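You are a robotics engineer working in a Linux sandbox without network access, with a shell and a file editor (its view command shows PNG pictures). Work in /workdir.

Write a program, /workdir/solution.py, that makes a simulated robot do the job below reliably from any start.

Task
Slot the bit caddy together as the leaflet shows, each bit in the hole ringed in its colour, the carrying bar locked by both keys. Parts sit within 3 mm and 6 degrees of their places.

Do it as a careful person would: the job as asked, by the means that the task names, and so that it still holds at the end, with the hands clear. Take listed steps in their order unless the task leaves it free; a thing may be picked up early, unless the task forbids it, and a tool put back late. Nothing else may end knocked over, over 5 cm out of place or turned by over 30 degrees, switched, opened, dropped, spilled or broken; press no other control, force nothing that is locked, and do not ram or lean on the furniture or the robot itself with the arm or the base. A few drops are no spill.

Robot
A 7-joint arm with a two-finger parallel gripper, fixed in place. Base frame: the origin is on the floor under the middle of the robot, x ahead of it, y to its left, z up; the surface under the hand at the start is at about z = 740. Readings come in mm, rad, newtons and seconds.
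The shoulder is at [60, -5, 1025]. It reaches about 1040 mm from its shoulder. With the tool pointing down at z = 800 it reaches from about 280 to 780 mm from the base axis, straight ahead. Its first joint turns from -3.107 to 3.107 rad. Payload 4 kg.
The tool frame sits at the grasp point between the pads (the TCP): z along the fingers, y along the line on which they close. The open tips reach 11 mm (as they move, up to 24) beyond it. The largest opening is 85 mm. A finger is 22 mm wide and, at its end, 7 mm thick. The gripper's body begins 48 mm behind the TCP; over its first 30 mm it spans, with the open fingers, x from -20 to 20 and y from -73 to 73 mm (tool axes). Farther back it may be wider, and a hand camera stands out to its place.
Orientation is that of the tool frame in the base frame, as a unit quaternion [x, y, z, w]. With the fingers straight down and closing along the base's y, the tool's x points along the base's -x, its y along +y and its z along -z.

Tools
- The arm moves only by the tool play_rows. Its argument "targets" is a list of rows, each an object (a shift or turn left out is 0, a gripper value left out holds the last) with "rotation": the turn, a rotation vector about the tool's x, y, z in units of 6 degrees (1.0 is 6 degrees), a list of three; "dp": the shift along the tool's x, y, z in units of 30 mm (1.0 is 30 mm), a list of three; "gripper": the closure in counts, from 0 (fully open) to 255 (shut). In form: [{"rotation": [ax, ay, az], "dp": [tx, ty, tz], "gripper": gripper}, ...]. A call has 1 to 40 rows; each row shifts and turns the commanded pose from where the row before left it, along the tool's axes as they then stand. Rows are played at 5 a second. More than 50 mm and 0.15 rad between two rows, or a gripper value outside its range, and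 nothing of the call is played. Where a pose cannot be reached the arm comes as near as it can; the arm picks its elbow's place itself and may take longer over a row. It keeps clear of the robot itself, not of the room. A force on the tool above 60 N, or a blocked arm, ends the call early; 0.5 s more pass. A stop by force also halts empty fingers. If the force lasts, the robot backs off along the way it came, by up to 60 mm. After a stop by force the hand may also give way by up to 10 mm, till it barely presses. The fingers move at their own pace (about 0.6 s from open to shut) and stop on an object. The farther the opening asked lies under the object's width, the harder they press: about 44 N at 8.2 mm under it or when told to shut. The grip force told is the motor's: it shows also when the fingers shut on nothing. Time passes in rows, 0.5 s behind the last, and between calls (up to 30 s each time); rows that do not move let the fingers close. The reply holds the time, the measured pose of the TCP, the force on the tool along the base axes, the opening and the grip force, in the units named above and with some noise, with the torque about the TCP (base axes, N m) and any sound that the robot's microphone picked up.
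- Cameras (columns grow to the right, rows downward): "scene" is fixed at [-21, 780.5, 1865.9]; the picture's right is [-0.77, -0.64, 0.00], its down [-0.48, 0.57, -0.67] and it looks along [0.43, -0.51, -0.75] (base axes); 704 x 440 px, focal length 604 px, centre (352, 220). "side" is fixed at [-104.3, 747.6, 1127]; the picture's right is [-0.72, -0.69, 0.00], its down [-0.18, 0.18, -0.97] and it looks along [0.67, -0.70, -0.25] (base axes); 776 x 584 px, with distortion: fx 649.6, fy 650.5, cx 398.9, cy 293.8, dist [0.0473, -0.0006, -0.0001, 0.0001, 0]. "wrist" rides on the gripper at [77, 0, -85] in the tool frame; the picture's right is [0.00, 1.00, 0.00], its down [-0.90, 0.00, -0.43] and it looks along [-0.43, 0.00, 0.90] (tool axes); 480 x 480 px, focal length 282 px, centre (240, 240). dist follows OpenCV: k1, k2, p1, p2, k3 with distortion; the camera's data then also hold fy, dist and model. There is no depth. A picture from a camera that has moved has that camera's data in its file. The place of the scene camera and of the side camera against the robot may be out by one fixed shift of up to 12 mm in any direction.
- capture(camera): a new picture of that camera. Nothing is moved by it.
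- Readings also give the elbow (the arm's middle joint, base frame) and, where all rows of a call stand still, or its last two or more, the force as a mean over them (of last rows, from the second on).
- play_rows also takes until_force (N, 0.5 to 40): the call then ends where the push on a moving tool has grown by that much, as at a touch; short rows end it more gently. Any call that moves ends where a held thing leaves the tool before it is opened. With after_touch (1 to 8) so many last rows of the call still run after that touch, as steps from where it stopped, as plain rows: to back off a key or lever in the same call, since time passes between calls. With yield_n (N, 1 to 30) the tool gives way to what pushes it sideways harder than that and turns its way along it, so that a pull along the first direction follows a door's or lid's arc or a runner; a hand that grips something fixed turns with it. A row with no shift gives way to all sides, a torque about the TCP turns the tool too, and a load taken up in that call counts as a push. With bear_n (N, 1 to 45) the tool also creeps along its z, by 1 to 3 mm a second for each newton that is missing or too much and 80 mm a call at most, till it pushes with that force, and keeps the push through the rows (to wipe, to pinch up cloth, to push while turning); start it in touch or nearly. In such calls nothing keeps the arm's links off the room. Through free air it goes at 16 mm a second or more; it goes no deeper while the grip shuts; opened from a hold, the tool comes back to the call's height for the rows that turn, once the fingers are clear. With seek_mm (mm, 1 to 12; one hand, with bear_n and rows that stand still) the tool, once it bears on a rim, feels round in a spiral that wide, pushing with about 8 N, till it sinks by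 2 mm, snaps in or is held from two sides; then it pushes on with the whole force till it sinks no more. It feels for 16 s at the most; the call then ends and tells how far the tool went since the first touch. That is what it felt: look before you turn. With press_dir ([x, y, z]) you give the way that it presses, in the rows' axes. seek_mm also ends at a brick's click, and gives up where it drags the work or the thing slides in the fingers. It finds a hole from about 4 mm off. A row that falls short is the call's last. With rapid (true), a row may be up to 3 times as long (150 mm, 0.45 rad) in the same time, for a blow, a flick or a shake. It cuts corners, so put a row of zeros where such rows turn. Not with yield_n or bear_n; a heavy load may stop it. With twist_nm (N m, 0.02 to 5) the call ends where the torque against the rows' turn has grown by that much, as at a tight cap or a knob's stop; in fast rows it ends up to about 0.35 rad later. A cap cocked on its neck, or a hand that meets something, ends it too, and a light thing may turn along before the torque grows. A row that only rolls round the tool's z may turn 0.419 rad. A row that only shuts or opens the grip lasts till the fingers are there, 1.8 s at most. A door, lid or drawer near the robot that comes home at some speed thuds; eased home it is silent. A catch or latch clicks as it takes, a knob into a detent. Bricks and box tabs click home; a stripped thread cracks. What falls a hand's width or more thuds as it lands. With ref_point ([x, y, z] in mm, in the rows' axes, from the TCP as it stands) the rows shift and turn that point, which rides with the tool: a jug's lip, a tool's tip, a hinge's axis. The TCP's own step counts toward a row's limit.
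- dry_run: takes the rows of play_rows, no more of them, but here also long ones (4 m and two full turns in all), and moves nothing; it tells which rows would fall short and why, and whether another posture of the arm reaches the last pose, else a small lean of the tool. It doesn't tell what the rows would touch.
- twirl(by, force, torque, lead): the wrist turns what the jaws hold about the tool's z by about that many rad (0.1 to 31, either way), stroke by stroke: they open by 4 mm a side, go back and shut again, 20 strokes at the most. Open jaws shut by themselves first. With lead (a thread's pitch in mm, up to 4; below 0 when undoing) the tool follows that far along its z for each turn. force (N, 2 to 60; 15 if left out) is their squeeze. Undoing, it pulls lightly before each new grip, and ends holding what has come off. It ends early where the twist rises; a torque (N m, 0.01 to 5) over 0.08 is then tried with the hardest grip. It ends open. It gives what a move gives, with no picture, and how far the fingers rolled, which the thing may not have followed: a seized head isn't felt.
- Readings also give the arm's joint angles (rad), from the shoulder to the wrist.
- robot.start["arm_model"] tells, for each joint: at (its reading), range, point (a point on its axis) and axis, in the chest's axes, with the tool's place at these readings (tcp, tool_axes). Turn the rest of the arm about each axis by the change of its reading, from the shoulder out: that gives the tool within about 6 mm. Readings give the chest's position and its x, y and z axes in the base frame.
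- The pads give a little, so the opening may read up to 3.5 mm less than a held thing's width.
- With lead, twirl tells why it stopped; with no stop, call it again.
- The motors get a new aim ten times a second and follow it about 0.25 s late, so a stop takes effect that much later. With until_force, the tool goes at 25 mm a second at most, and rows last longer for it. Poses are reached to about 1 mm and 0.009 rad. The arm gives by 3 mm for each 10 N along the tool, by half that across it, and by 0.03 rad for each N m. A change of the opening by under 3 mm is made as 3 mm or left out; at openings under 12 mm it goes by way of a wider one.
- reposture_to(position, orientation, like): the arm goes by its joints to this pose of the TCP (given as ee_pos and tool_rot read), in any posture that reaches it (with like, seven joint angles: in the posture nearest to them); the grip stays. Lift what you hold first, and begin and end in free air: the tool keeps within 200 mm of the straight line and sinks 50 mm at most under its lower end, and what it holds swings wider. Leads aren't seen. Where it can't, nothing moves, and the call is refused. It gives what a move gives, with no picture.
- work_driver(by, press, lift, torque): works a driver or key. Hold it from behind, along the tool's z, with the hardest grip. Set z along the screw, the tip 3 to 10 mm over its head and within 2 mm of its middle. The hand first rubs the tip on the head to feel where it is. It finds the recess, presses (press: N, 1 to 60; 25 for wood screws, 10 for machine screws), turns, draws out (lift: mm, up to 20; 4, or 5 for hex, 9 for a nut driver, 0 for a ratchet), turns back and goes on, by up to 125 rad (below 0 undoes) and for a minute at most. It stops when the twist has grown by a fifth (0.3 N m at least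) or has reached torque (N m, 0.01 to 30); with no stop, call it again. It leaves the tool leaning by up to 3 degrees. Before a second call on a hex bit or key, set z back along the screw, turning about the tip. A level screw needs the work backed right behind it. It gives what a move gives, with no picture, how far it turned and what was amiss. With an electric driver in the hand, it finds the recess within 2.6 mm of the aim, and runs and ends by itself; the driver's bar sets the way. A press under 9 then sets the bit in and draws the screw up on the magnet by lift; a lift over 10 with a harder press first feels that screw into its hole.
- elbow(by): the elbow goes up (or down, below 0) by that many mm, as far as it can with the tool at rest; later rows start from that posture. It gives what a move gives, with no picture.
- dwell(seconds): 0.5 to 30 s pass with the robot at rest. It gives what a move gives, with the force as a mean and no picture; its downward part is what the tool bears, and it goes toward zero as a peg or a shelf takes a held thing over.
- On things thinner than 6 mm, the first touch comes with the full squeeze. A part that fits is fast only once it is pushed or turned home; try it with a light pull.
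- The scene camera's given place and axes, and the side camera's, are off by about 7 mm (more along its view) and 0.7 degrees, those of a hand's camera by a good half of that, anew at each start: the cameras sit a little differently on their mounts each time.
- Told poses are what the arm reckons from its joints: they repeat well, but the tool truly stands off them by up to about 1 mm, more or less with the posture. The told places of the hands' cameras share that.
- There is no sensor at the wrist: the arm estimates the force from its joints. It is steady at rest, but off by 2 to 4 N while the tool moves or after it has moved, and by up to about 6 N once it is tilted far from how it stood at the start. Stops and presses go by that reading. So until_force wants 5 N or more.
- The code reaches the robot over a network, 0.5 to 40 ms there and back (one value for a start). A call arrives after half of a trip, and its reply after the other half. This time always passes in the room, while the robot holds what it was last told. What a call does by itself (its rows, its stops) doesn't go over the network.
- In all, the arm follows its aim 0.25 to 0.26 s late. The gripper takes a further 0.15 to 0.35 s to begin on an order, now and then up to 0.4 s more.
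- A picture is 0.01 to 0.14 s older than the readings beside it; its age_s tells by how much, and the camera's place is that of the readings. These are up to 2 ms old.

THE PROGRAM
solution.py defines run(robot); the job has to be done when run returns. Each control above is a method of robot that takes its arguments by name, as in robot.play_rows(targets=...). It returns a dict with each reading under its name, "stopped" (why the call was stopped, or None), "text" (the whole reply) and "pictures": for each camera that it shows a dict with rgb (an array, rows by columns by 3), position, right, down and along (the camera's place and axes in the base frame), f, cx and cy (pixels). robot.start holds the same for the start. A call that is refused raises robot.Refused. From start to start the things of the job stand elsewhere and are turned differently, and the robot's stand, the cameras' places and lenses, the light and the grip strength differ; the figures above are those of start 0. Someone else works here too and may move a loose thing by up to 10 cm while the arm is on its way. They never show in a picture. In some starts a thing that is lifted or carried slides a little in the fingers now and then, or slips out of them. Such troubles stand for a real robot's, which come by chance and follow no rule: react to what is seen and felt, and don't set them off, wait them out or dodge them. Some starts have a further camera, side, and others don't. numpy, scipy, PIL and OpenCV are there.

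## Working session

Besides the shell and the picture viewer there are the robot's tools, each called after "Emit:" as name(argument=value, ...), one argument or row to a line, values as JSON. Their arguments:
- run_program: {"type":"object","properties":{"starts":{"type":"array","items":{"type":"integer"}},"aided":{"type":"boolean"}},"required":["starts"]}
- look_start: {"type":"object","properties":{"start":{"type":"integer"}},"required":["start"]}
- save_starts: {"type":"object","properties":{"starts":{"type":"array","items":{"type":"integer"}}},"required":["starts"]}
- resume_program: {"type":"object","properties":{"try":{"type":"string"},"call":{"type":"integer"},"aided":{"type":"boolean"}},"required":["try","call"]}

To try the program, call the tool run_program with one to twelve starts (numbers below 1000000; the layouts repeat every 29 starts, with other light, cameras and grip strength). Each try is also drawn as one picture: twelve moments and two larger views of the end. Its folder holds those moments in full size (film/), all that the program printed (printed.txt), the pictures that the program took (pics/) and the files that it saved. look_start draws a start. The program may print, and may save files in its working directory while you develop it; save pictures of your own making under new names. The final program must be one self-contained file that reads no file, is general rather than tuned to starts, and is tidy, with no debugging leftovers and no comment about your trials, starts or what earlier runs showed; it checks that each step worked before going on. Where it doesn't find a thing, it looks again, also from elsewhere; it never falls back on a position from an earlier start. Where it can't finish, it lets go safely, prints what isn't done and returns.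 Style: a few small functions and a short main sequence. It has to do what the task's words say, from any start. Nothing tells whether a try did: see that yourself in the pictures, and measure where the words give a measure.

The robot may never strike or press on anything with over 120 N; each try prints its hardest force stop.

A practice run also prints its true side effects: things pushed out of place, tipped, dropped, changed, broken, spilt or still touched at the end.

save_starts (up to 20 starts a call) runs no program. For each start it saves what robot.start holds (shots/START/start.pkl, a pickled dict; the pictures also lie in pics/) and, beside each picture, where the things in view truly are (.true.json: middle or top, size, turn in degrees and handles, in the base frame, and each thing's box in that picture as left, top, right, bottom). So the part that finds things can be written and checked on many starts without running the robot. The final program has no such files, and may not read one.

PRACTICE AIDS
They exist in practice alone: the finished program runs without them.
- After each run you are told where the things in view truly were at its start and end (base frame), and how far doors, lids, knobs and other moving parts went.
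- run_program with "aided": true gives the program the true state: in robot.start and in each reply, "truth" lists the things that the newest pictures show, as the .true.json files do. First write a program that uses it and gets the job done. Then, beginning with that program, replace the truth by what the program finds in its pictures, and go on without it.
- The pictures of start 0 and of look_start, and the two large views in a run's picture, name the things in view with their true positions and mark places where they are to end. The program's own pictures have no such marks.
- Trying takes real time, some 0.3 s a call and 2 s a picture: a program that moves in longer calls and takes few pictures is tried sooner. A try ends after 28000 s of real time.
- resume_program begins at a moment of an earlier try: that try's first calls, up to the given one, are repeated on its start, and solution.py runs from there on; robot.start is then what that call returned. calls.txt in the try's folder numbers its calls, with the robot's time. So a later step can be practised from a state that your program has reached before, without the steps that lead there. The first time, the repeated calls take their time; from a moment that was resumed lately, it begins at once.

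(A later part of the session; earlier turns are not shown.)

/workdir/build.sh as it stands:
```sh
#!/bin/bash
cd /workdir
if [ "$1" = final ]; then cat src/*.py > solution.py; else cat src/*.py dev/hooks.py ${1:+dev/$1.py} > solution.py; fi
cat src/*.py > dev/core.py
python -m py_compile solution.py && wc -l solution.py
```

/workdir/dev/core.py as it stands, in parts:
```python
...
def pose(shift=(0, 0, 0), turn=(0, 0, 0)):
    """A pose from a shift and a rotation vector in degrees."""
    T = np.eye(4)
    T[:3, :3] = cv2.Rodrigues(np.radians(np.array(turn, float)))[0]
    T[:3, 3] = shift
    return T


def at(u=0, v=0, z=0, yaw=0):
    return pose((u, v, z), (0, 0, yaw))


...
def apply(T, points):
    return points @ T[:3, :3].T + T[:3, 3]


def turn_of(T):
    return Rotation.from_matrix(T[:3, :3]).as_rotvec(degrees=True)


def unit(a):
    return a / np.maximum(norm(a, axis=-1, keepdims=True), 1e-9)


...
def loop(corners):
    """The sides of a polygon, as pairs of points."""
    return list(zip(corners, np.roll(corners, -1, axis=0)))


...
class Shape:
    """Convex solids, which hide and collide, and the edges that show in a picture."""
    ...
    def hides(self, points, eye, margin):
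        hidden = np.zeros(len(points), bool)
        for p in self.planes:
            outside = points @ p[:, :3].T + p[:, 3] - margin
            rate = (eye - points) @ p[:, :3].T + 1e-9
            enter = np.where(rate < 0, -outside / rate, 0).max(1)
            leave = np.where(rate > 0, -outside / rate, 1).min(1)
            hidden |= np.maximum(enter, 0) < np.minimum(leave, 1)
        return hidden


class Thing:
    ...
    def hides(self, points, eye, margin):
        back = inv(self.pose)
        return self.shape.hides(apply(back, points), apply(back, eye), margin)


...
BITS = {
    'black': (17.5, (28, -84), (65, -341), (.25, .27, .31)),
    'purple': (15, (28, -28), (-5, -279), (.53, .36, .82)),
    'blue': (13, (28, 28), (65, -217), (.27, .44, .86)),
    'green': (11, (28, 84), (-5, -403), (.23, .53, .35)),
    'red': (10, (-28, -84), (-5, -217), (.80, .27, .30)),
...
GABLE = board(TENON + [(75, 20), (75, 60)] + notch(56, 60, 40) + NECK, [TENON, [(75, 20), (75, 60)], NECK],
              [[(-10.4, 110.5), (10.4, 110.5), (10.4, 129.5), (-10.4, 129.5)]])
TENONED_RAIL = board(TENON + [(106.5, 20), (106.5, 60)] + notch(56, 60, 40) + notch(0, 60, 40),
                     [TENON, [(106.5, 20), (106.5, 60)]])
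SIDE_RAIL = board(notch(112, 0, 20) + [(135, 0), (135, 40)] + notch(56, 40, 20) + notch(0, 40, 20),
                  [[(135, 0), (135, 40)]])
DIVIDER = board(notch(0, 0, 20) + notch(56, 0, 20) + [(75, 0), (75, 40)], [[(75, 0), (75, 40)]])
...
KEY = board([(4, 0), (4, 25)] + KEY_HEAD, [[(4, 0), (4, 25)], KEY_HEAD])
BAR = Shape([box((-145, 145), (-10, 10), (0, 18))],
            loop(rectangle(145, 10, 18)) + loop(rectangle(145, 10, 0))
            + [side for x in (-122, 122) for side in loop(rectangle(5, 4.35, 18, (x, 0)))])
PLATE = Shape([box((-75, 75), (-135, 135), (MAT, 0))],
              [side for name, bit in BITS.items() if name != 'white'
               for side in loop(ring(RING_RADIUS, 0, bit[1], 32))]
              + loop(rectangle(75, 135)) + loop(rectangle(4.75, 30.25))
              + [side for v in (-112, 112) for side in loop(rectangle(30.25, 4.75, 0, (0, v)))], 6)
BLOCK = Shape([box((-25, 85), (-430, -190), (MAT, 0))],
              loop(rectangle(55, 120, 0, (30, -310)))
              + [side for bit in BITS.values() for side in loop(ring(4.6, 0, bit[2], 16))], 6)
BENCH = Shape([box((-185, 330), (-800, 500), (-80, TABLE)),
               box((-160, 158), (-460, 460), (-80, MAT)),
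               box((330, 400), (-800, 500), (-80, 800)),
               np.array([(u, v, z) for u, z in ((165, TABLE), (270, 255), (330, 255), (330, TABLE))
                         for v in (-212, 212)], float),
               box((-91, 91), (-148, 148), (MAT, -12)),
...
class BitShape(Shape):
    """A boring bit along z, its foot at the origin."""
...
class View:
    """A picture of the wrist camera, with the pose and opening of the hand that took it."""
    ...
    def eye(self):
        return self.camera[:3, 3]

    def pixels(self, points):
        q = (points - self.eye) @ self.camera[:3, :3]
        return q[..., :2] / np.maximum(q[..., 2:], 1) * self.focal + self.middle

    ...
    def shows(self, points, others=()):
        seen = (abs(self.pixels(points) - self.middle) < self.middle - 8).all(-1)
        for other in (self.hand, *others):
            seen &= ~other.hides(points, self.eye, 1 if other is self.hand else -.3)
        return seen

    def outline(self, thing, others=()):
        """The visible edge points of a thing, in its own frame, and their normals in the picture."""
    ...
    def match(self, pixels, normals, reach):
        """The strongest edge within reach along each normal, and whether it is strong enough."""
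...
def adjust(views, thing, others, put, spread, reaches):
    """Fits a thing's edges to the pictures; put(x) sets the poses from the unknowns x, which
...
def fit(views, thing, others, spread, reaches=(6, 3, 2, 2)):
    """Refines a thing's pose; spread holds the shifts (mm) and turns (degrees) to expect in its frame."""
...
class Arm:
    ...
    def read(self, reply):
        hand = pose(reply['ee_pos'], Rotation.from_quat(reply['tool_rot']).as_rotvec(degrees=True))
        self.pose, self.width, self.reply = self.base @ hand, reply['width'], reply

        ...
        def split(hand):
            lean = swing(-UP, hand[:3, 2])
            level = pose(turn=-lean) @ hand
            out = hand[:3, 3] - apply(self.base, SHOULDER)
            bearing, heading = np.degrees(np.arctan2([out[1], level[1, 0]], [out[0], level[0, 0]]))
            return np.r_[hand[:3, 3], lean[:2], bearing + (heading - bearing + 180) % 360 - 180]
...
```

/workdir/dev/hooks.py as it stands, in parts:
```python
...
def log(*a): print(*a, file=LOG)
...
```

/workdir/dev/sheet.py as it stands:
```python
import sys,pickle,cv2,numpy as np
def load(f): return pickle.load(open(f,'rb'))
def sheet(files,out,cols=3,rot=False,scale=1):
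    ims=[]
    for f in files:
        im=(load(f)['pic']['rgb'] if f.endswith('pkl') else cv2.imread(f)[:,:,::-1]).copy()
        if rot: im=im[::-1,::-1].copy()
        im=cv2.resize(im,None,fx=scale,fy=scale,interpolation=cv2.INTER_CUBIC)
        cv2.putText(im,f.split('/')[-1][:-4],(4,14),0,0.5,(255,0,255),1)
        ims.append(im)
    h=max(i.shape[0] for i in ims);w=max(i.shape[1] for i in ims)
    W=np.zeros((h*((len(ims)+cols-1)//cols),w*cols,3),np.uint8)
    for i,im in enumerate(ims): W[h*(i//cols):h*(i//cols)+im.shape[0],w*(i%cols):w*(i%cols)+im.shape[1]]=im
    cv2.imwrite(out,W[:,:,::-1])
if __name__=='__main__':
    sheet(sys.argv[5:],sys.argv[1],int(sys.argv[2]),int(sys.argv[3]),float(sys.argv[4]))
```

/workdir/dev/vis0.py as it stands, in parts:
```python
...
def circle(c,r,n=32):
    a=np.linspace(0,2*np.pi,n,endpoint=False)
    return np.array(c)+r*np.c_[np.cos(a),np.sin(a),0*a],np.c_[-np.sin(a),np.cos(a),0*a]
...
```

View /workdir/runs/010_start0/film.png

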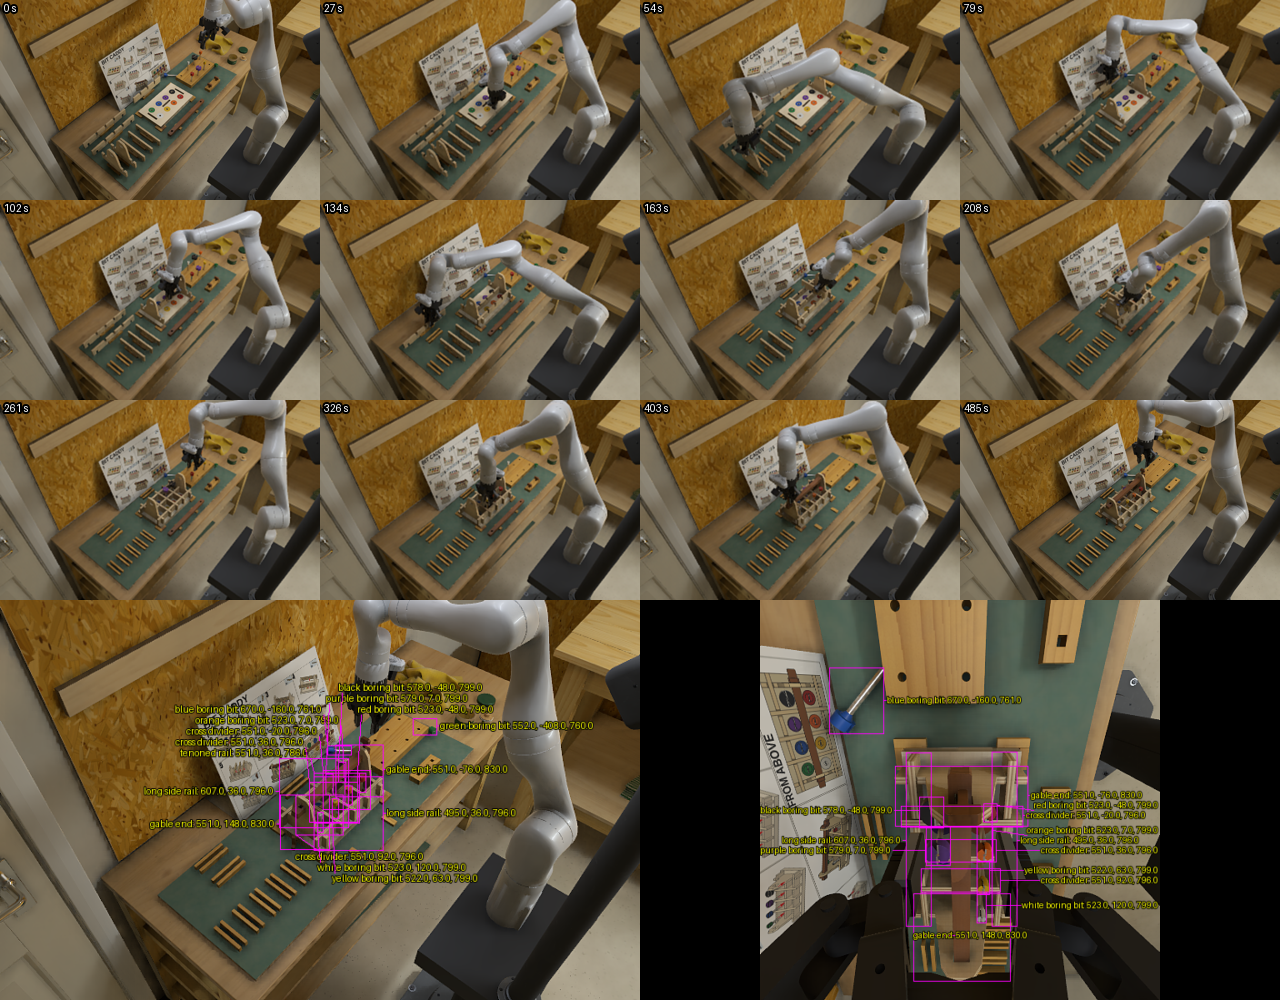

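```bash
cd /workdir; cat > dev/lg.sh <<'E'
#!/bin/bash
# lg.sh rundir from-pattern nlines
cut -c1-230 /workdir/runs/$1/log.txt | sed -e "s/{'until_force': \([0-9]*\)}/U\1/" -e 's/stopped in row \([0-9]*\): the force on the t.*/STOP\1/' -e 's/  */ /g' -e 's/\[ /[/g' -e 's/-0\.\([] ]\)/0\1/g' -e 's/\.\([] ]\)/\1/g' | awk -v p="$2" '$0~p{f=1} f' | head -${3:-50}
E
chmod +x dev/lg.sh; grep -E "=====|left|U7|until_force': 7" runs/010_start0/log.txt | awk '/=====/{printf "\n%s ",$2} /until_force/{printf "."} /left/{printf " left %.1f",$2}'; echo; dev/lg.sh 010_start0 "===== bar" 120; ls runs/010_start0/*.pkl | tail -14
```

```text
gable1 . left 0.5
gable2 . left 0.6
trail ...... left 0.3
rail1 . left -0.1
rail2 . left 18.5
div0 . left 0.1
div1 . left -0.4
div2 . left -0.3
black . left -0.4
purple . left -0.2
red . left -0.0
orange . left -0.3
yellow .. left -0.2
white . left 0.0
bar . left -3.6. left -3.8
key1 ............ left 25.0
key2 ............ left 25.0
===== bar
clear 5.752403696535424 5.5 -344.31624582552377 -192.5214884353536
 351.8 n11 [-132.3 -134 52.4] e[-0.3 -1 -0.6][0.2 0.1 0.2] F[2 -1 1] w34.0 q[0 0.6 -1.3] 
 look v062_bar_above
 354.2 n6 [-132.6 -133.3 7.6] e[-0.6 -0.3 -0.4][0.2 0 0.2] F[3 -1 0] w34.0 U12 
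 355.5 n2 [-132.6 -133.3 7.7] e[-0.6 -0.3 -0.3][0.2 0 0.2] F[3 -1 0] w19.9 
 356.8 n4 [-132.4 -134 40.1] e[-0.4 -1 0.1][0.2 0 0.2] F[2 0 -2] w19.9 
 look v063_bar_lift
 361.7 n20 [-0.8 -409.3 113.7] e[-0.8 -1.1 0.6][0 0 0.2] F[1 -1 0] w19.9 q[0 1.2 -0.9] 
 look v064_bar_hover
 362.6 n2 [-0.3 -397.8 113.5] e[-0.3 -0.1 0.4][0 0 0.2] F[1 -2 -1] w19.9 
 364.3 n6 [-0.7 -390.6 112.4] e[-0.7 -0.9 -0.7][0.2 0 0.2] F[1 -2 -1] w19.9 U7 
 366.1 n6 [-0.7 -374.6 113.1] e[-0.7 -0.4 0 ][0 0 0.2] F[0 -1 0] w19.9 U12 
left -3.6358026132027135
 374.6 n40 [0.1 -178.8 112.9] e[0.1 -0.6 -0.2][0 0 0.2] F[1 -1 0] w19.9 U10 
 look v065_bar_hover
 375.4 n1 [-0.2 -174.6 112.9] e[-0.2 -0.9 -0.2][-0.1 0.1 -0.2] F[-2 -1 0] w19.9 
 377.1 n6 [-0.1 -166 113 ] e[-0.1 -0.3 -0.1][0 0.2 -0.2] F[0 -3 -1] w19.9 U7 
 378.8 n6 [-0.2 -149.4 112.9] e[-0.2 -0.2 -0.2][0.2 0 -0.1] F[0 -2 0] w19.9 U12 
left -3.8358026132027305
 380.5 n6 [-0.3 -132.4 112.4] e[-0.3 0.8 -0.7][0.2 0 -0.1] F[0 -2 0] w19.9 U10 
 look v066_bar_hover
 381.9 n2 [-0.2 -132.6 112.8] e[-0.2 0.6 -0.3][0.2 0 -0.1] F[2 -2 0] w34.4 
 383.0 n3 [-0.2 -132.8 157.4] e[-0.2 0.4 -0.7][0.2 0 -0.1] F[2 -1 -1] w34.4 
 look v067_bar_done
real 122.7312343120575
===== key1
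clear 11.306553347812994 1.5 -274.83155963313396 -166.59277154776714
 389.7 n30 [-105.9 -247.3 70.9] e[-0.9 0.7 -0.1][0.1 -0.1 -0.3] F[1 -1 0] w40.5 q[0.5 0.9 1.6] 
 look v068_key1_above
 392.0 n6 [-106 -247.1 25.6] e[-1 0.9 -0.4][0.1 -0.1 0.2] F[2 0 0] w40.5 U12 
 393.4 n2 [-105.6 -247.6 26.1] e[-0.6 0.4 0.1][0.1 -0.1 0.2] F[2 -1 0] w26.4 
 394.7 n4 [-105.5 -247.2 58.2] e[-0.5 0.8 0.2][0 -0.2 0.2] F[3 0 -2] w26.4 
 look v069_key1_lift
 400.0 n22 [-1.2 130.5 164 ] e[-1.2 1 -0.1][0.1 -0.2 0.2] F[0 0 0] w26.4 q[0.4 1.2 0.9] 
 look v070_key1_hover
 400.8 n1 [-0.8 129.6 161.2] e[-0.8 0.1 -0.9][0.1 -0.1 0.2] F[1 0 0] w26.4 
 402.9 n6 [-0.6 130.6 158 ] e[-0.6 1.1 3.9][0.1 -0.1 0.2] F[0 0 1] w26.0 U7 STOP6
 403.6 n1 [-0.6 130.7 161.3] e[-0.6 1.2 -0.8][0.1 -0.1 0.1] F[1 0 0] w26.0 
 405.6 n6 [-0.2 130.1 157.7] e[-0.2 0.6 3.6][0.1 -0.1 0.2] F[0 0 2] w26.0 U7 STOP6
 406.4 n1 [0 130.3 161.9] e[0 1 -0.2][0.1 -0.2 0.2] F[1 0 0] w26.0 
 408.1 n6 [0 129.8 157.6] e[0 0.5 3.5][-0.2 0.2 -0.3] F[0 0 6] w26.0 U7 
 408.8 n1 [-0.4 128.4 162.4] e[-0.4 -0.7 0.3][-0.2 0.2 -0.3] F[0 0 0] w26.0 
 410.9 n6 [-0.1 128.7 157.6] e[-0.1 -0.4 3.5][-0.3 0.2 -0.3] F[1 0 2] w26.0 U7 STOP6
 411.6 n1 [0.7 129.1 161.7] e[0.1 -0.2 -0.4][0 -0.2 0 ] F[1 -1 0] w26.0 
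 413.3 n6 [0.4 129.7 157.5] e[-0.2 0.4 3.4][-0.1 -0.1 0 ] F[0 -2 6] w26.0 U7 
 414.0 n1 [-1.1 128.3 162.1] e[-0.5 -1 0 ][0 0 0] F[2 -1 -1] w26.0 
 416.0 n6 [-0.9 129.1 157.7] e[-0.3 -0.2 3.6][-0.2 0 0 ] F[1 -2 2] w26.0 U7 STOP6
 416.7 n1 [0.9 129.2 161.6] e[0.3 0.1 -0.5][0 0 0] F[1 -1 0] w26.0 
 418.5 n6 [0.6 129.3 157.4] e[0 0.2 3.3][-0.1 -0.1 0 ] F[1 -1 6] w26.0 U7 
 419.2 n1 [-0.9 129.2 161.9] e[-0.1 -0.7 -0.2][0 0 0] F[2 -1 0] w26.0 
 420.9 n6 [-1.1 129.9 157.5] e[-0.3 0 3.4][-0.1 -0.1 0 ] F[2 -1 6] w26.0 U7 
 421.6 n1 [0.4 130.6 162.2] e[0 0.1 0.1][0 0 0] F[2 -1 0] w26.0 
 423.4 n6 [-0.2 130.5 157.5] e[-0.6 0 3.4][-0.1 -0.1 0 ] F[1 -1 6] w26.0 U7 
 424.1 n1 [0.9 129.6 161.9] e[-0.1 -0.5 -0.2][0 0 0] F[1 0 0] w26.0 
 425.8 n6 [1.2 129.8 157.5] e[0.2 -0.3 3.4][-0.1 -0.1 0 ] F[0 -1 6] w26.0 U7 
 426.5 n1 [-0.5 129 163.3] e[-0.3 -0.3 1.2][0 -0.2 0 ] F[1 -2 0] w26.0 
 428.5 n6 [-0.8 129 157.7] e[-0.6 -0.3 3.6][-0.2 0 0 ] F[1 -2 2] w26.0 U7 STOP6
 429.2 n1 [0.4 128.1 162.4] e[-0.2 -0.4 0.3][0 -0.2 0 ] F[1 -2 0] w26.0 
 430.9 n6 [0.2 128.5 157.5] e[-0.4 0 3.4][-0.1 -0.1 0 ] F[0 -2 6] w26.0 U7 
left 25
 432.6 n2 [0 128.4 157.7] e[-0.6 -0.1 3.6][-0.2 0 0 ] F[1 -2 1] w39.5 
 433.8 n3 [1.1 128.2 199.6] e[0.5 -0.3 0.5][0 0 0] F[0 -1 -1] w39.5 
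 look v071_key1_done
real 139.9213945865631
===== key2
clear 11.306553347812994 1.5 -236.12798592619532 -185.97650292455398
 440.4 n30 [-105.7 -322.7 71.2] e[-0.7 -0.7 0.2][0 0.5 -0.2] F[1 -1 -1] w39.5 q[-0.1 0.9 -0.9] 
 look v072_key2_above
 442.8 n6 [-105.6 -322.5 26.3] e[-0.6 -0.5 0.3][-0.1 0.6 0 ] F[0 -1 0] w39.5 U12 
 444.3 n2 [-105.6 -322.6 26.4] e[-0.6 -0.6 0.4][0.2 0.1 0 ] F[0 -1 -1] w26.4 
 445.6 n4 [-105.5 -322.7 59 ] e[-0.5 -0.7 1 ][0.2 0.1 0 ] F[0 0 -1] w26.4 
 look v073_key2_lift
 449.5 n16 [0.4 -129.3 164.9] e[0.4 0.1 0.5][0.3 0 0 ] F[0 -2 0] w26.4 q[0 1.1 -1.3] 
 look v074_key2_hover
 450.3 n1 [-1 -130 162.2] e[-1 -0.6 -0.2][0.2 0.1 0 ] F[1 -2 0] w26.4 
 452.4 n6 [-0.3 -129.6 158.6] e[-0.3 -0.2 4.2][0.3 0 0 ] F[0 -2 1] w26.0 U7 STOP6
 453.1 n1 [0.6 -129.5 162.3] e[0.4 -0.3 -0.1][-0.5 0 -0.1] F[0 -2 0] w26.0 
 455.1 n6 [1 -129.6 158.4] e[0.8 -0.4 4 ][-0.1 0.2 0 ] F[0 -1 0] w26.0 U7 STOP6
 455.9 n1 [0.1 -129.1 162.4] e[-0.1 0.1 0 ][-0.1 0.2 0 ] F[0 -2 0] w26.0 
 457.9 n6 [0.5 -129.4 158.6] e[0.3 -0.2 4.2][-0.1 0.2 0 ] F[0 -2 1] w26.0 U7 STOP6
 458.6 n1 [0 -128.5 161.7] e[0.2 0.3 -0.7][-0.1 0.2 0 ] F[1 -2 0] w26.0 
 460.6 n6 [-0.1 -128.8 158.7] e[0.1 0 4.3][-0.1 0.2 0 ] F[0 -2 1] w26.0 U7 STOP6
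 461.3 n1 [0.6 -129.9 161.7] e[0.4 0.1 -0.7][-0.1 0.2 0 ] F[1 -3 0] w26.0 
 463.3 n6 [-0.3 -130.6 158.5] e[-0.5 -0.6 4.1][0.2 -0.1 0 ] F[1 -3 1] w26.0 U7 STOP6
 464.0 n1 [-1.3 -129.5 161.8] e[-0.5 -0.3 -0.6][0.2 -0.2 0 ] F[1 -2 0] w26.0 
 466.0 n6 [-1.1 -129.9 158.6] e[-0.3 -0.7 4.2][0.2 -0.2 0 ] F[1 -2 1] w26.0 U7 STOP6
 466.7 n1 [0.4 -129.9 161.8] e[0.2 0.1 -0.6][0.2 -0.2 0 ] F[2 -2 0] w26.0 
 468.7 n6 [0.7 -130 158.6] e[0.5 0 4.2][-0.1 0.2 0 ] F[2 -2 1] w26.0 U7 STOP6
 469.4 n1 [0.7 -128.6 161.9] e[0.1 0 -0.5][-0.2 0.2 0 ] F[2 -3 0] w26.0 
 471.5 n6 [0.6 -128.9 158.7] e[0 -0.3 4.3][-0.1 0.2 0 ] F[1 -2 1] w26.0 U7 STOP6
 472.2 n1 [-1.1 -128.7 161.7] e[-0.3 0.5 -0.7][-0.1 0.1 0 ] F[2 -2 0] w26.0 
 474.2 n6 [-0.8 -128.8 158.5] e[0 0.4 4.1][-0.1 0.2 0 ] F[2 -1 1] w26.0 U7 STOP6
 474.9 n1 [0.3 -130.1 162.5] e[0.3 -0.1 0.1][-0.1 0.1 0 ] F[2 -1 0] w26.0 
 477.0 n6 [0.4 -130.2 158.6] e[0.4 -0.2 4.2][-0.1 0.2 0 ] F[1 -2 1] w26.0 U7 STOP6
 477.7 n1 [0.4 -128.7 162 ] e[0.2 -0.5 -0.4][-0.2 0.1 0 ] F[1 -2 -1] w26.0 
 479.7 n6 [0.2 -128.5 158.8] e[0 -0.3 4.4][-0.2 0 0 ] F[1 -2 1] w26.0 U7 STOP6
 480.4 n1 [-0.3 -127.6 161.7] e[0.3 0.6 -0.7][-0.2 -0.1 0 ] F[1 -2 -1] w26.0 
 482.4 n6 [-0.4 -127.9 158.5] e[0.2 0.3 4.1][-0.2 0 0 ] F[1 -2 1] w26.0 U7 STOP6
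left 25
 483.7 n2 [-0.4 -128 158.5] e[0.2 0.1 0 ][-0.1 0 0 ] F[2 -2 0] w39.5 
 484.8 n3 [-1 -128.3 203.8] e[-0.4 -0.2 0.3][0.1 -0.4 0 ] F[1 -2 -2] w39.5 
 look v075_key2_done
real 142.49264121055603
runs/010_start0/v062_bar_above.pkl
runs/010_start0/v063_bar_lift.pkl
runs/010_start0/v064_bar_hover.pkl
runs/010_start0/v065_bar_hover.pkl
runs/010_start0/v066_bar_hover.pkl
runs/010_start0/v067_bar_done.pkl
runs/010_start0/v068_key1_above.pkl
runs/010_start0/v069_key1_lift.pkl
runs/010_start0/v070_key1_hover.pkl
runs/010_start0/v071_key1_done.pkl
runs/010_start0/v072_key2_above.pkl
runs/010_start0/v073_key2_lift.pkl
runs/010_start0/v074_key2_hover.pkl
runs/010_start0/v075_key2_done.pkl
```

```bash
cd /workdir/runs/010_start0; python ../../dev/sheet.py /tmp/a.png 3 1 1 v062*pkl v066*pkl v067*pkl v068*pkl v070*pkl v071*pkl; ../../dev/lg.sh 010_start0 "===== rail2" 16
```

```text
===== rail2
clear 15.44532895665711 12.08790832120144 -61.79221853665831 -159.3732593998741
 131.9 n16 [129.4 279.2 62.6] e[-0.6 1.2 -0.4][-0.2 0.1 0.1] F[0 0 -1] w22.0 q[1 1.3 0.8] 
 look v022_rail2_above
 134.2 n6 [130 278.8 17.1] e[0 0.8 -0.9][-0.2 0.1 -0.1] F[1 -2 -1] w22.0 U12 
 135.6 n2 [129 278.9 17.1] e[-1 0.9 -0.9][-0.2 0.3 0 ] F[-2 -2 0] w8.7 
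 136.9 n4 [130.2 278.6 49.8] e[0.2 0.6 -0.2][-0.2 -0.1 -0.1] F[0 -1 -3] w8.7 
 look v023_rail2_lift
 140.7 n16 [56.5 -30.4 85.6] e[0.5 0.9 -0.4][-0.2 0.1 -0.1] F[0 -2 0] w8.7 q[0.9 1.3 1 ] 
 look v024_rail2_hover
 141.6 n1 [56.1 -30 83.5] e[0.1 1.3 -0.5][0 -0.1 0 ] F[0 -1 -1] w8.7 
 143.3 n6 [56.8 -31.2 76 ] e[0.8 0.1 0 ][0 -0.3 -0.1] F[-1 -2 0] w8.7 U7 
 145.8 n13 [55.6 -31.2 59.5] e[-0.4 0.1 22.5][0 -0.2 -0.1] F[-2 -2 0] w8.7 U12 STOP10
left 18.518704014233542
 147.1 n2 [56.8 -31.2 59.4] e[0.8 0.1 -0.1][0 -0.2 -0.1] F[0 -2 0] w22.0 
 148.4 n4 [56.7 -31.6 104.8] e[0.7 -0.3 0.3][0 -0.3 -0.2] F[1 -2 -1] w22.0 
```

View /tmp/a.png

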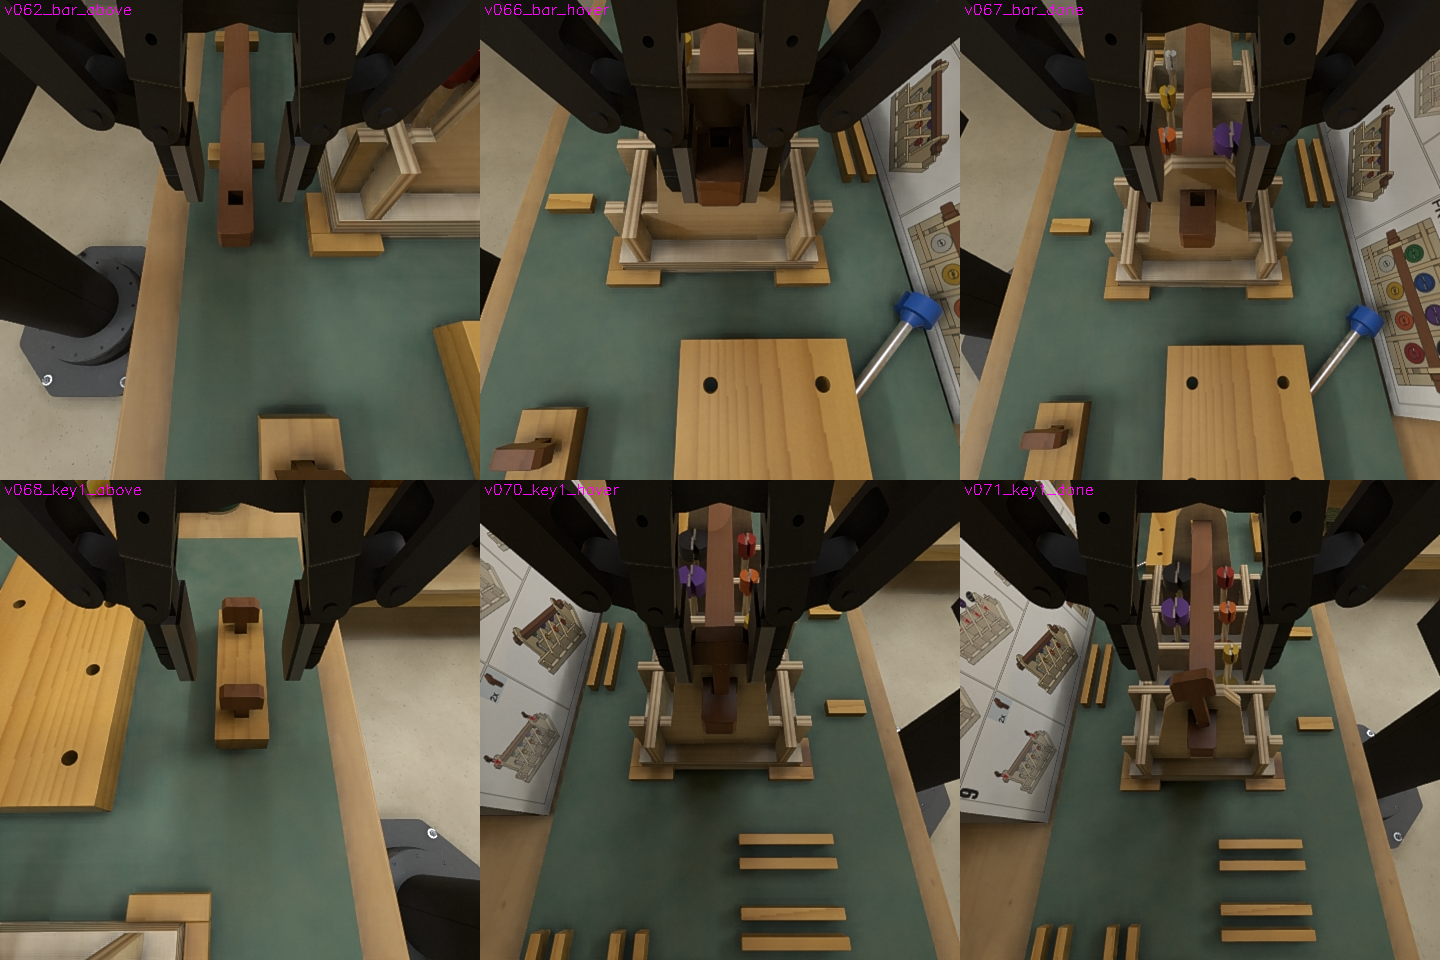

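```bash
cd /workdir
python - <<'E'
s=open('src/00_geometry.py').read()
s=s.replace("""        hidden = np.zeros(len(points), bool)
        for p in self.planes:""","""        hidden = np.zeros(len(points), bool)
        lens = 1 - 30 / norm(eye - points, axis=1)
        for p in self.planes:""").replace("np.minimum(leave, 1)","np.minimum(leave, lens)")
open('src/00_geometry.py','w').write(s)
E
./build.sh t1
cat > dev/off.py <<'E'
import sys; sys.path.insert(0,'/workdir/dev')
from core import *
import pickle,glob,time
np.set_printoptions(suppress=True, linewidth=220)
def vec(T): return np.r_[T[:3, 3], turn_of(T)].round(2)
def load(f,base=None,mount=None):
    d=pickle.load(open(glob.glob(f+'*.pkl')[0] if not f.endswith('pkl') else f,'rb'))
    if 'hand' in d:
        b=d['base'] if base is None else base; hand=b@inv(d['base'])@d['hand']
    else:
        b=base; T=np.eye(4); T[:3,:3]=d['R']; T[:3,3]=d['p']; hand=b@T
    v=View(d['pic'],hand,d['w']); v.told=b@v.told; v.camera=v.told@(d['mount'] if mount is None else mount); v.d=d
    return v
def calib(views,shape=None):
    plate=Thing('plate',shape or PLATE); out={}
    def put(x):
        out['m']=pose(x[:3],x[3:6]); plate.pose=at(x[6],x[7],0,x[8]); out['x']=x
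        for view,slack in zip(views,x[9:].reshape(-1,6)): view.camera=view.told@out['m']@pose(slack[:3],slack[3:])
    s=adjust(views,plate,[],put,[6]*3+[.6]*3+[10,10,3]+([.3]*3+[.04]*3)*len(views),(16,10,6,3,2,2))
    return s,plate.pose,out['m'],out['x'][9:].reshape(-1,6)
def draw(v,things,others=(),scale=3,crop=None,gamma=.7,pad=25):
    im=cv2.resize((255*(v.rgb/255)**gamma).astype(np.uint8),None,fx=scale,fy=scale,interpolation=cv2.INTER_CUBIC); allp=[]
    for t in things:
        P,n=v.outline(t,others); px=v.pixels(apply(t.pose,P)); allp.append(px)
        if not len(P): continue
        f,ok=v.match(px,n,2); good=ok&(abs(((f-px)*n).sum(1))<.8)
        for (x,y),g in zip(px,good): cv2.circle(im,(int((x+.5)*scale),int((y+.5)*scale)),1,(0,255,255) if g else (255,0,255),-1)
    allp=np.vstack(allp)
    if crop is None and len(allp): lo=np.clip(allp.min(0)-pad,0,480).astype(int); hi=np.clip(allp.max(0)+pad,0,480).astype(int); crop=(*lo,*hi)
    if crop: im=im[int(crop[1]*scale):int(crop[3]*scale),int(crop[0]*scale):int(crop[2]*scale)]
    return im[::-1,::-1]
def tile(ims,out='/tmp/a.png',width=1600):
    rows=[[]]
    for i in ims:
        if sum(j.shape[1]+3 for j in rows[-1])+i.shape[1]>width and rows[-1]: rows.append([])
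        rows[-1].append(i)
    R=[np.hstack([np.pad(i,((0,max(j.shape[0] for j in r)-i.shape[0]+3),(0,3),(0,0))) for i in r]) for r in rows]
    w=max(r.shape[1] for r in R); cv2.imwrite(out,np.vstack([np.pad(r,((0,0),(0,w-r.shape[1]),(0,0))) for r in R])[:,:,::-1])
E
python - <<'E'
import sys; sys.path.insert(0,'dev')
from off import *
D='runs/010_start0/'
base=load(D+'v006').d['base']
V=[load(D+f'v00{i}',base) for i in range(1,6)]
t=time.time(); s,P,M,sl=calib(V); print(s,vec(P),vec(M),time.time()-t); print(sl.round(2))
base=inv(P)@base; print(vec(inv(base))); pickle.dump((base,M),open(D+'cal.pk','wb'))
print(np.load('dev/he0.npy')[:6]*[1,1,1,57.3,57.3,57.3])
SH={'gab':GABLE,'tra':TENONED_RAIL,'rai':SIDE_RAIL,'div':DIVIDER,'bar':BAR,'key':KEY,'pla':PLATE,'ben':BENCH,'blo':BLOCK}
for f in sorted(glob.glob(D+'v*.pkl'))[5:]:
    v=load(f,base,M); name=f.split('_')[-2]; kind=f.split('_')[-1][:-4]
    W=[Thing(n,SH.get(n[:3]) if n not in BITS else BitShape(BITS[n][0]),p) for n,p in v.d['things']]
    t=[w for w in W if w.name==name][0]
    if v.d['held']: t.pose=v.hand.pose@v.d['held'][1]
    out=f.split('/')[-1][:-4].ljust(20)
    if name not in BITS:
        p0=t.pose; s=fit([v],t,W,(2,2,1,.01,1,1) if kind!='done' else (1,1,2,.5,.5,.5))
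        out+=f"{s:.2f} {len(v.outline(t,W)[0])} "+str(vec(inv(v.hand.pose@v.d['held'][1])@t.pose) if v.d['held'] else vec(inv(p0)@t.pose))
    if kind in('hover','done'):
        s=fit([v],W[1],W,(2,2,.01,.01,.01,.3)); out+=f" plate {s:.2f} {len(v.outline(W[1],W)[0])} {vec(W[1].pose)[[0,1,5]]}"
    if name not in BITS or kind=='hover': print(out)
E
```

```text
647 solution.py
0.997907949790795 [-0.63 -1.35  0.    0.    0.   -0.02] [ 0.61 -3.66 -1.92 -0.29 -0.12  0.17] 0.2280282974243164
[[-0.15 -0.26  0.03  0.02 -0.01  0.  ]
 [-0.06  0.21  0.04 -0.02 -0.01 -0.01]
 [ 0.05  0.33  0.05 -0.03  0.01  0.02]
 [ 0.22 -0.1  -0.12  0.01  0.02 -0.  ]
 [-0.07 -0.2  -0.    0.01 -0.01 -0.01]]
[551.37  34.65 775.68   0.     0.    -0.02]
[-0.08681718 -3.15705758 -1.7590551  -0.23786513 -0.03293276  0.16847269]
v006_gable1_above   0.86 134 [-1.28 -0.05 -0.31  0.    0.44  0.06]
v007_gable1_lift    0.78 126 [-1.4   0.1  -0.82 -0.   -0.11 -0.31]
v008_gable1_hover   0.66 124 [ 0.51  0.11 -0.17 -0.   -0.52 -0.06] plate 1.00 299 [-0.45  0.16 -0.  ]
v009_gable1_done    0.79 131 [ 0.86  0.13  0.42  0.06 -0.15 -0.01] plate 0.99 318 [-0.45 -0.19  0.01]
v010_gable2_above   0.89 134 [-1.29 -0.03 -0.47  0.    0.4   0.03]
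v011_gable2_lift    0.75 126 [-1.82  0.06 -0.93 -0.    0.06 -0.18]
v012_gable2_hover   0.82 126 [-1.7   0.24 -0.78 -0.    0.19 -0.14] plate 1.00 281 [-0.21  0.13  0.01]
v013_gable2_done    0.79 128 [-0.89  0.48 -0.91  0.04 -0.14 -0.04] plate 0.99 311 [-0.29  0.1  -0.02]
v014_trail_above    0.95 178 [ 0.02  0.45 -0.57 -0.   -0.55 -0.05]
v015_trail_lift     0.78 107 [-0.71 -0.87  0.09  0.   -0.1   0.23]
v016_trail_hover    0.66 113 [-0.66 -1.07  0.1   0.    0.05  0.18] plate 0.96 212 [-0.18  0.25 -0.02]
v017_trail_done     0.87 164 [-0.07 -0.33 -0.01 -0.14 -0.12  0.08] plate 1.00 233 [-0.12  0.5   0.02]
v018_rail1_above    0.89 176 [-0.13  0.32  0.03 -0.   -0.18  0.  ]
v019_rail1_lift     0.81 105 [-1.03 -0.86 -0.59  0.    0.24  0.15]
v020_rail1_hover    0.80 105 [-0.9  -1.17 -0.37  0.    0.21  0.15] plate 0.99 209 [0.08 0.52 0.04]
v021_rail1_done     0.75 158 [-0.03 -0.65 -1.51  0.07  0.03  0.08] plate 0.95 217 [0.04 0.51 0.02]
v022_rail2_above    0.88 183 [-0.12  0.26 -0.05 -0.   -0.18 -0.  ]
v023_rail2_lift     0.79 103 [-0.72 -0.87 -0.6   0.   -0.39  0.17]
v024_rail2_hover    0.75 105 [-0.31 -1.07  0.05 -0.    0.59  0.19] plate 0.97 177 [0.18 0.5  0.05]
v025_rail2_done     0.88 196 [ 0.32 -0.53 -0.59 -0.02 -0.    0.21] plate 0.98 194 [0.1  0.54 0.07]
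v026_div0_above     1.00 92 [ 0.56  0.11 -0.05 -0.   -0.02  0.07]
v027_div0_lift      0.96 68 [ 0.3   0.05 -0.43 -0.    0.19 -0.11]
v028_div0_hover     0.90 68 [-0.08  0.05 -0.76 -0.    0.13  0.09] plate 0.97 265 [ 0.47 -0.21  0.09]
v029_div0_done      0.99 80 [-0.04  0.51 -0.5  -0.1   0.02 -0.01] plate 0.97 258 [0.53 0.06 0.1 ]
v030_div1_above     0.99 92 [ 0.41  0.24 -0.06 -0.   -0.01  0.1 ]
v031_div1_lift      0.99 68 [ 0.27 -0.25 -0.26  0.    0.24 -0.08]
v032_div1_hover     0.91 68 [-0.03 -0.11  0.06 -0.    0.29  0.1 ] plate 1.00 242 [0.65 0.05 0.11]
v033_div1_done      1.00 90 [ 1.03  0.66 -0.18 -0.13  0.11  0.02] plate 0.96 236 [1.07 0.13 0.1 ]
v034_div2_above     1.00 92 [ 0.1   0.21 -0.17  0.   -0.16  0.03]
v035_div2_lift      0.94 68 [-0.16  0.25 -0.16 -0.    0.23 -0.1 ]
v036_div2_hover     0.76 68 [ 0.   -0.14  0.07 -0.    0.35  0.03] plate 0.95 200 [ 0.56 -0.    0.08]
v037_div2_done      1.00 86 [ 0.82  0.42 -0.3  -0.1   0.02  0.03] plate 0.96 191 [ 0.85 -0.2   0.1 ]
v040_black_hover     plate 0.90 179 [0.17 0.31 0.09]
v044_purple_hover    plate 0.93 150 [0.3  0.17 0.06]
v048_red_hover       plate 0.92 172 [0.17 0.26 0.06]
v052_orange_hover    plate 0.95 147 [0.39 0.39 0.03]
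v056_yellow_hover    plate 0.93 154 [0.11 0.82 0.08]
v060_white_hover     plate 0.91 136 [-0.3   0.46  0.06]
v062_bar_above      0.90 129 [ 1.33  1.94 -0.47 -0.   -0.48  0.  ]
v063_bar_lift       0.76 63 [ 0.42  0.31 -0.27  0.   -0.2   0.27]
v064_bar_hover      0.81 63 [ 0.54  0.19 -0.24  0.   -0.22  0.16] plate 0.35 7 [-0.    0.05  0.  ]
v065_bar_hover      0.85 39 [ 0.51  0.27 -0.17  0.   -0.24  0.28] plate 1.00 25 [-0.    0.28  0.03]
v066_bar_hover      0.70 46 [ 0.33  0.36 -0.31  0.   -0.25  0.26] plate 0.97 37 [-0.    0.51  0.01]
v067_bar_done       0.84 116 [ 1.12  0.04 -0.43 -0.    0.13 -0.16] plate 1.00 45 [0.04 0.55 0.02]
v068_key1_above     0.85 39 [-0.19  3.35 -0.03 -0.    0.01 -0.03]
v069_key1_lift      0.88 40 [ 0.03  0.6   0.13  0.    1.16 -0.12]
v070_key1_hover     0.62 37 [0.28 0.65 0.08 0.   0.75 0.06] plate 0.68 53 [ 0.13  0.28 -0.05]
v071_key1_done      0.14 36 [-1.49 -0.65  1.22  0.11 -0.18  0.02] plate 0.68 87 [ 0.21  0.62 -0.05]
v072_key2_above     0.90 39 [-0.6  -2.93  0.12  0.   -0.18  0.14]
v073_key2_lift      0.79 42 [-0.25 -2.68 -0.39  0.    1.    0.26]
v074_key2_hover     0.74 42 [-0.61 -2.76 -0.38  0.    0.94  0.23] plate 0.94 54 [-0.32  0.37  0.  ]
v075_key2_done      0.23 33 [ 0.17 -0.03 -0.31  0.01  0.01  0.03] plate 0.81 78 [ 0.22  0.82 -0.03]
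```

```bash
cd /workdir; cat >> dev/off.py <<'E'
SH={'gab':GABLE,'tra':TENONED_RAIL,'ten':TENONED_RAIL,'rai':SIDE_RAIL,'sid':SIDE_RAIL,'div':DIVIDER,'bar':BAR,'key':KEY,'pla':PLATE,'ben':BENCH,'blo':BLOCK}
def world(v): return [Thing(n,SH.get(n[:3]) if n.split()[0] not in BITS else BitShape(BITS[n.split()[0]][0]),p) for n,p in v.d['things']]
def get10(n):
    D='/workdir/runs/010_start0/'; base,M=pickle.load(open(D+'cal.pk','rb')); f=glob.glob(D+f'v{n:03d}*.pkl')[0]
    v=load(f,base,M); W=world(v); t=[w for w in W if w.name==f.split('_')[-2]][0]
    if v.d['held']: t.pose=v.hand.pose@v.d['held'][1]
    return v,t,W
E
python - <<'E'
import sys; sys.path.insert(0,'dev')
from off import *
ims=[]
for n,sc in ((6,3),(8,2.5),(12,2.5),(68,5),(69,6),(73,6),(67,4),(20,3),(28,3)):
    v,t,W=get10(n); fit([v],t,W,(2,2,1,.01,1,1)); 
    ims.append(draw(v,[t],W,sc,pad=14,gamma=.55)[-640:])
tile(ims)
E
```

```text
(no output)
```

View /tmp/a.png

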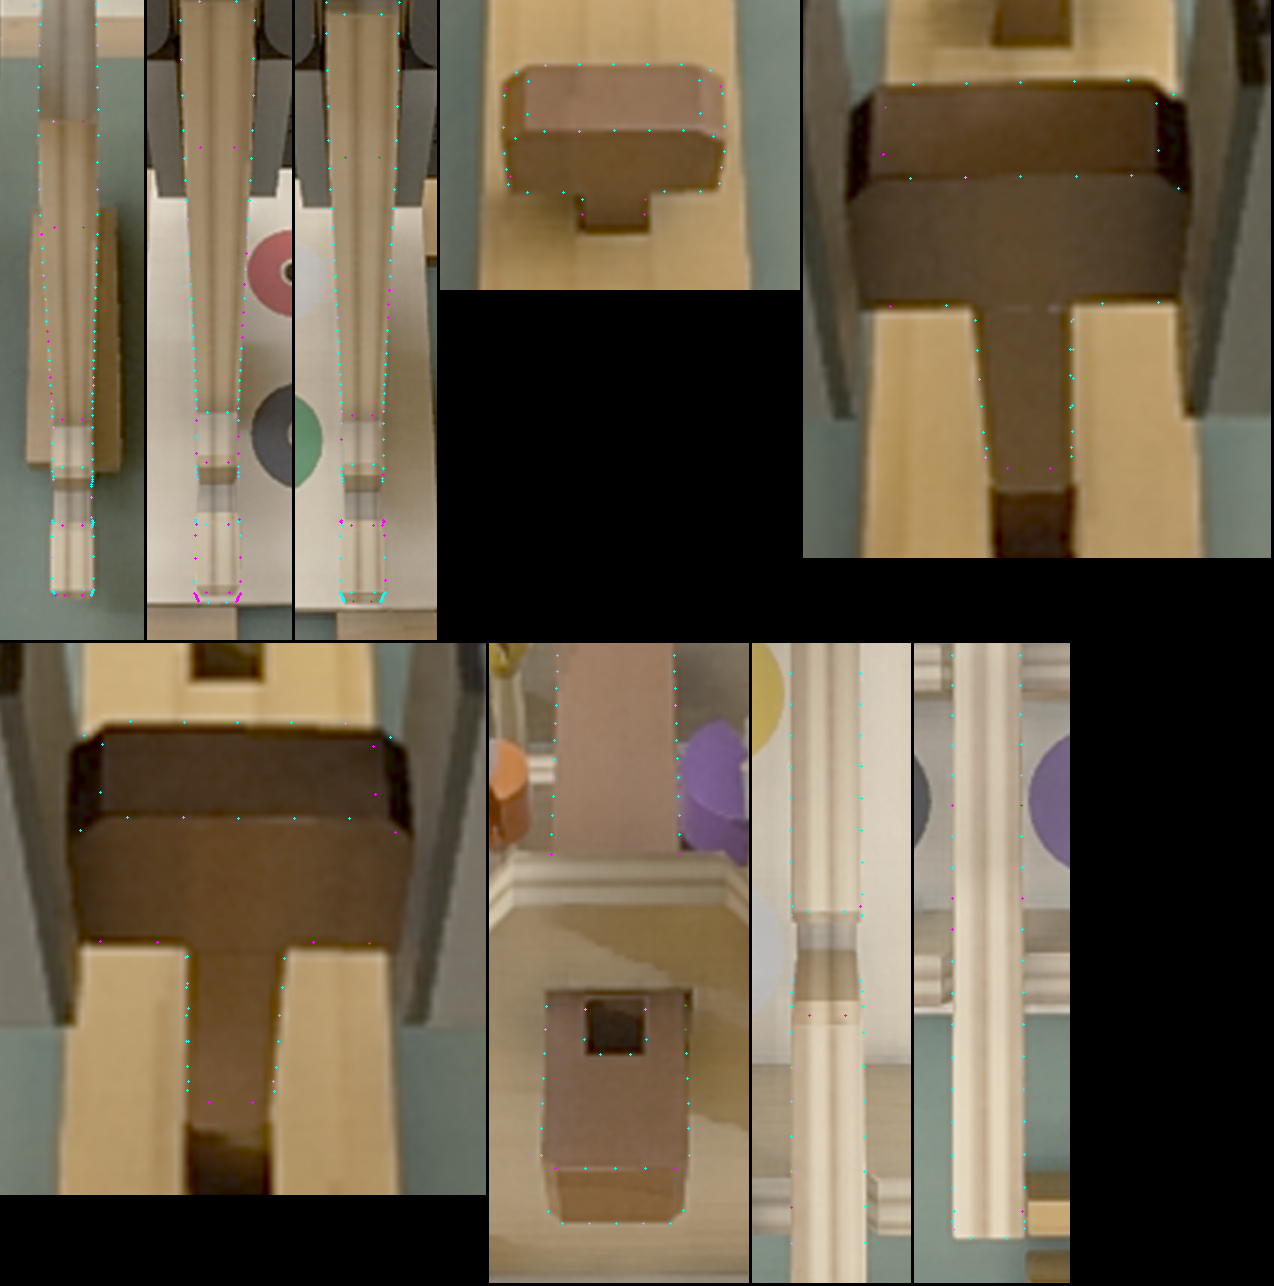

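```bash
cd /workdir; cat > dev/shapefit.py <<'E'
from off import *
def prism(outline,half_t,holes=()):
    L=[]
    for c in (outline,*holes):
        f,b=(np.array([(x,y,z) for x,z in c],float) for y in (-half_t,half_t)); L+=loop(f)+loop(b)+list(zip(f,b))
    return L
def mirror(h): h=[p for p in h if p[0]>0]; return h+[(-x,z) for x,z in reversed(h)]
def shapefit(obs,lines_of,solids_of,p0,sig,step=1.5,reaches=(4,3,2,1.5,1.5)):
    """obs: list of (views, pose0, others, spread6)"""
    p0=np.array(p0,float); n=len(p0); S=np.r_[sig,np.concatenate([o[3] for o in obs]),.5]; x=np.zeros(len(S))
    L0=np.array(lines_of(p0)); cnt=[max(1,round(norm(b-a)/step)) for a,b in L0]
    idx=np.repeat(np.arange(len(L0)),cnt); tt=np.concatenate([(np.arange(c)+.5)/c for c in cnt])[:,None]
    def pts(x): L=np.array(lines_of(p0+x[:n]*S[:n])); return L[idx,0]*(1-tt)+L[idx,1]*tt, unit(L[idx,1]-L[idx,0])
    def T(x,i): y=(x*S)[n+6*i:n+6*i+6]; return obs[i][1]@pose(y[:3],y[3:])
    for reach in reaches:
        sh=Shape(solids_of(p0+x[:n]*S[:n])); P,D=pts(x); M=[]
        for i,o in enumerate(obs):
            for v in o[0]:
                Ti=T(x,i); ok=~sh.hides(P,apply(inv(Ti),v.eye),-.1)&v.shows(apply(Ti,P),o[2])
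                px=v.pixels(apply(Ti,P[ok])); nn=unit((v.pixels(apply(Ti,P[ok]+.1*D[ok]))-px)[:,::-1]*(1,-1)); f,g=v.match(px,nn,reach)
                M.append((i,v,np.where(ok)[0][g],nn[g],f[g]))
        def res(x):
            P,_=pts(x); r=np.concatenate([((v.pixels(apply(T(x,i),P[k]))-f)*nn).sum(1) for i,v,k,nn,f in M])
            return np.r_[np.sign(r)*np.sqrt(np.log1p((r/(.2*reach))**2)),x]
        x=least_squares(res,x,max_nfev=12).x
    p=p0+x[:n]*S[:n]; sh=Shape(solids_of(p),lines_of(p),step)
    return p,[Thing('t',sh,T(x,i)) for i in range(len(obs))]
b0=inv(at(550,35,776)); he=np.load('/workdir/dev/he0.npy'); M0=pose(he[:3],np.degrees(he[3:6]))
def old(f): return load('/workdir/runs/'+f+'.pkl',b0,M0)
def sol(t,*halves): return [np.array([(s*x,y,z) for x,z in h for s in(-1,1) for y in(-t,t)]) for h in halves]
E
cd dev; python - <<'E'
from shapefit import *
# key: stem half w, stem len, head h, head half w, top chamfer, half thickness, tip chamfer
def kl(p): w,l,h,a,c,t,e=p; return prism(mirror([(w-e,0),(w,e),(w,l),(a,l),(a,l+h-c),(a-c,l+h)]),t)
def ks(p): w,l,h,a,c,t,e=p; return sol(t,[(w-e,0),(w,e),(w,l)],[(a,l),(a,l+h-c),(a-c,l+h)])
bench=[Thing('b',BENCH)]
A=[old('005_start0/key%d'%i) for i in range(3)]+[old('009_start0/keyside')]
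v68=get10(68)[0]; v72=get10(72)[0]
obs=[(A+[v68],at(-105,-252,-26),bench,(2,2,3,1,1,1)),(A+[v68,v72],at(-105,-318,-26),bench,(2,2,3,1,1,1))]
for n in (69,73):
    v,t,W=get10(n); fit([v],t,W,(2,2,1,.01,1,1)); obs.append(([v],t.pose@at(z=-2),[],(1,1,1,.3,1,1)))
p,Ts=shapefit(obs,kl,ks,(4,28,14,13,3,4.5,1),(1,3,2,.5,1,1,.5)); print('key',p.round(2)); [print(vec(t.pose)) for t in Ts]
for o,t in zip(obs[2:],Ts[2:]): print(vec(inv(o[0][0].hand.pose)@t.pose))
ims=[draw(v,[Ts[k]],bench,5,pad=10,gamma=.55) for v in A for k in (0,1) if len(v.outline(Ts[k],bench)[0])>20]+[draw(obs[i][0][0],[Ts[i]],[],5,pad=10,gamma=.55) for i in (2,3)]
tile(ims)
E
```

```text
Traceback (most recent call last):
  File "<stdin>", line 6, in <module>
  File "/workdir/dev/shapefit.py", line 29, in old
    def old(f): return load('/workdir/runs/'+f+'.pkl',b0,M0)
                       ~~~~^^^^^^^^^^^^^^^^^^^^^^^^^^^^^^^^^
  File "/workdir/dev/off.py", line 12, in load
    v=View(d['pic'],hand,d['w']); v.told=b@v.told; v.camera=v.told@(d['mount'] if mount is None else mount); v.d=d
                         ~^^^^^
KeyError: 'w'
```

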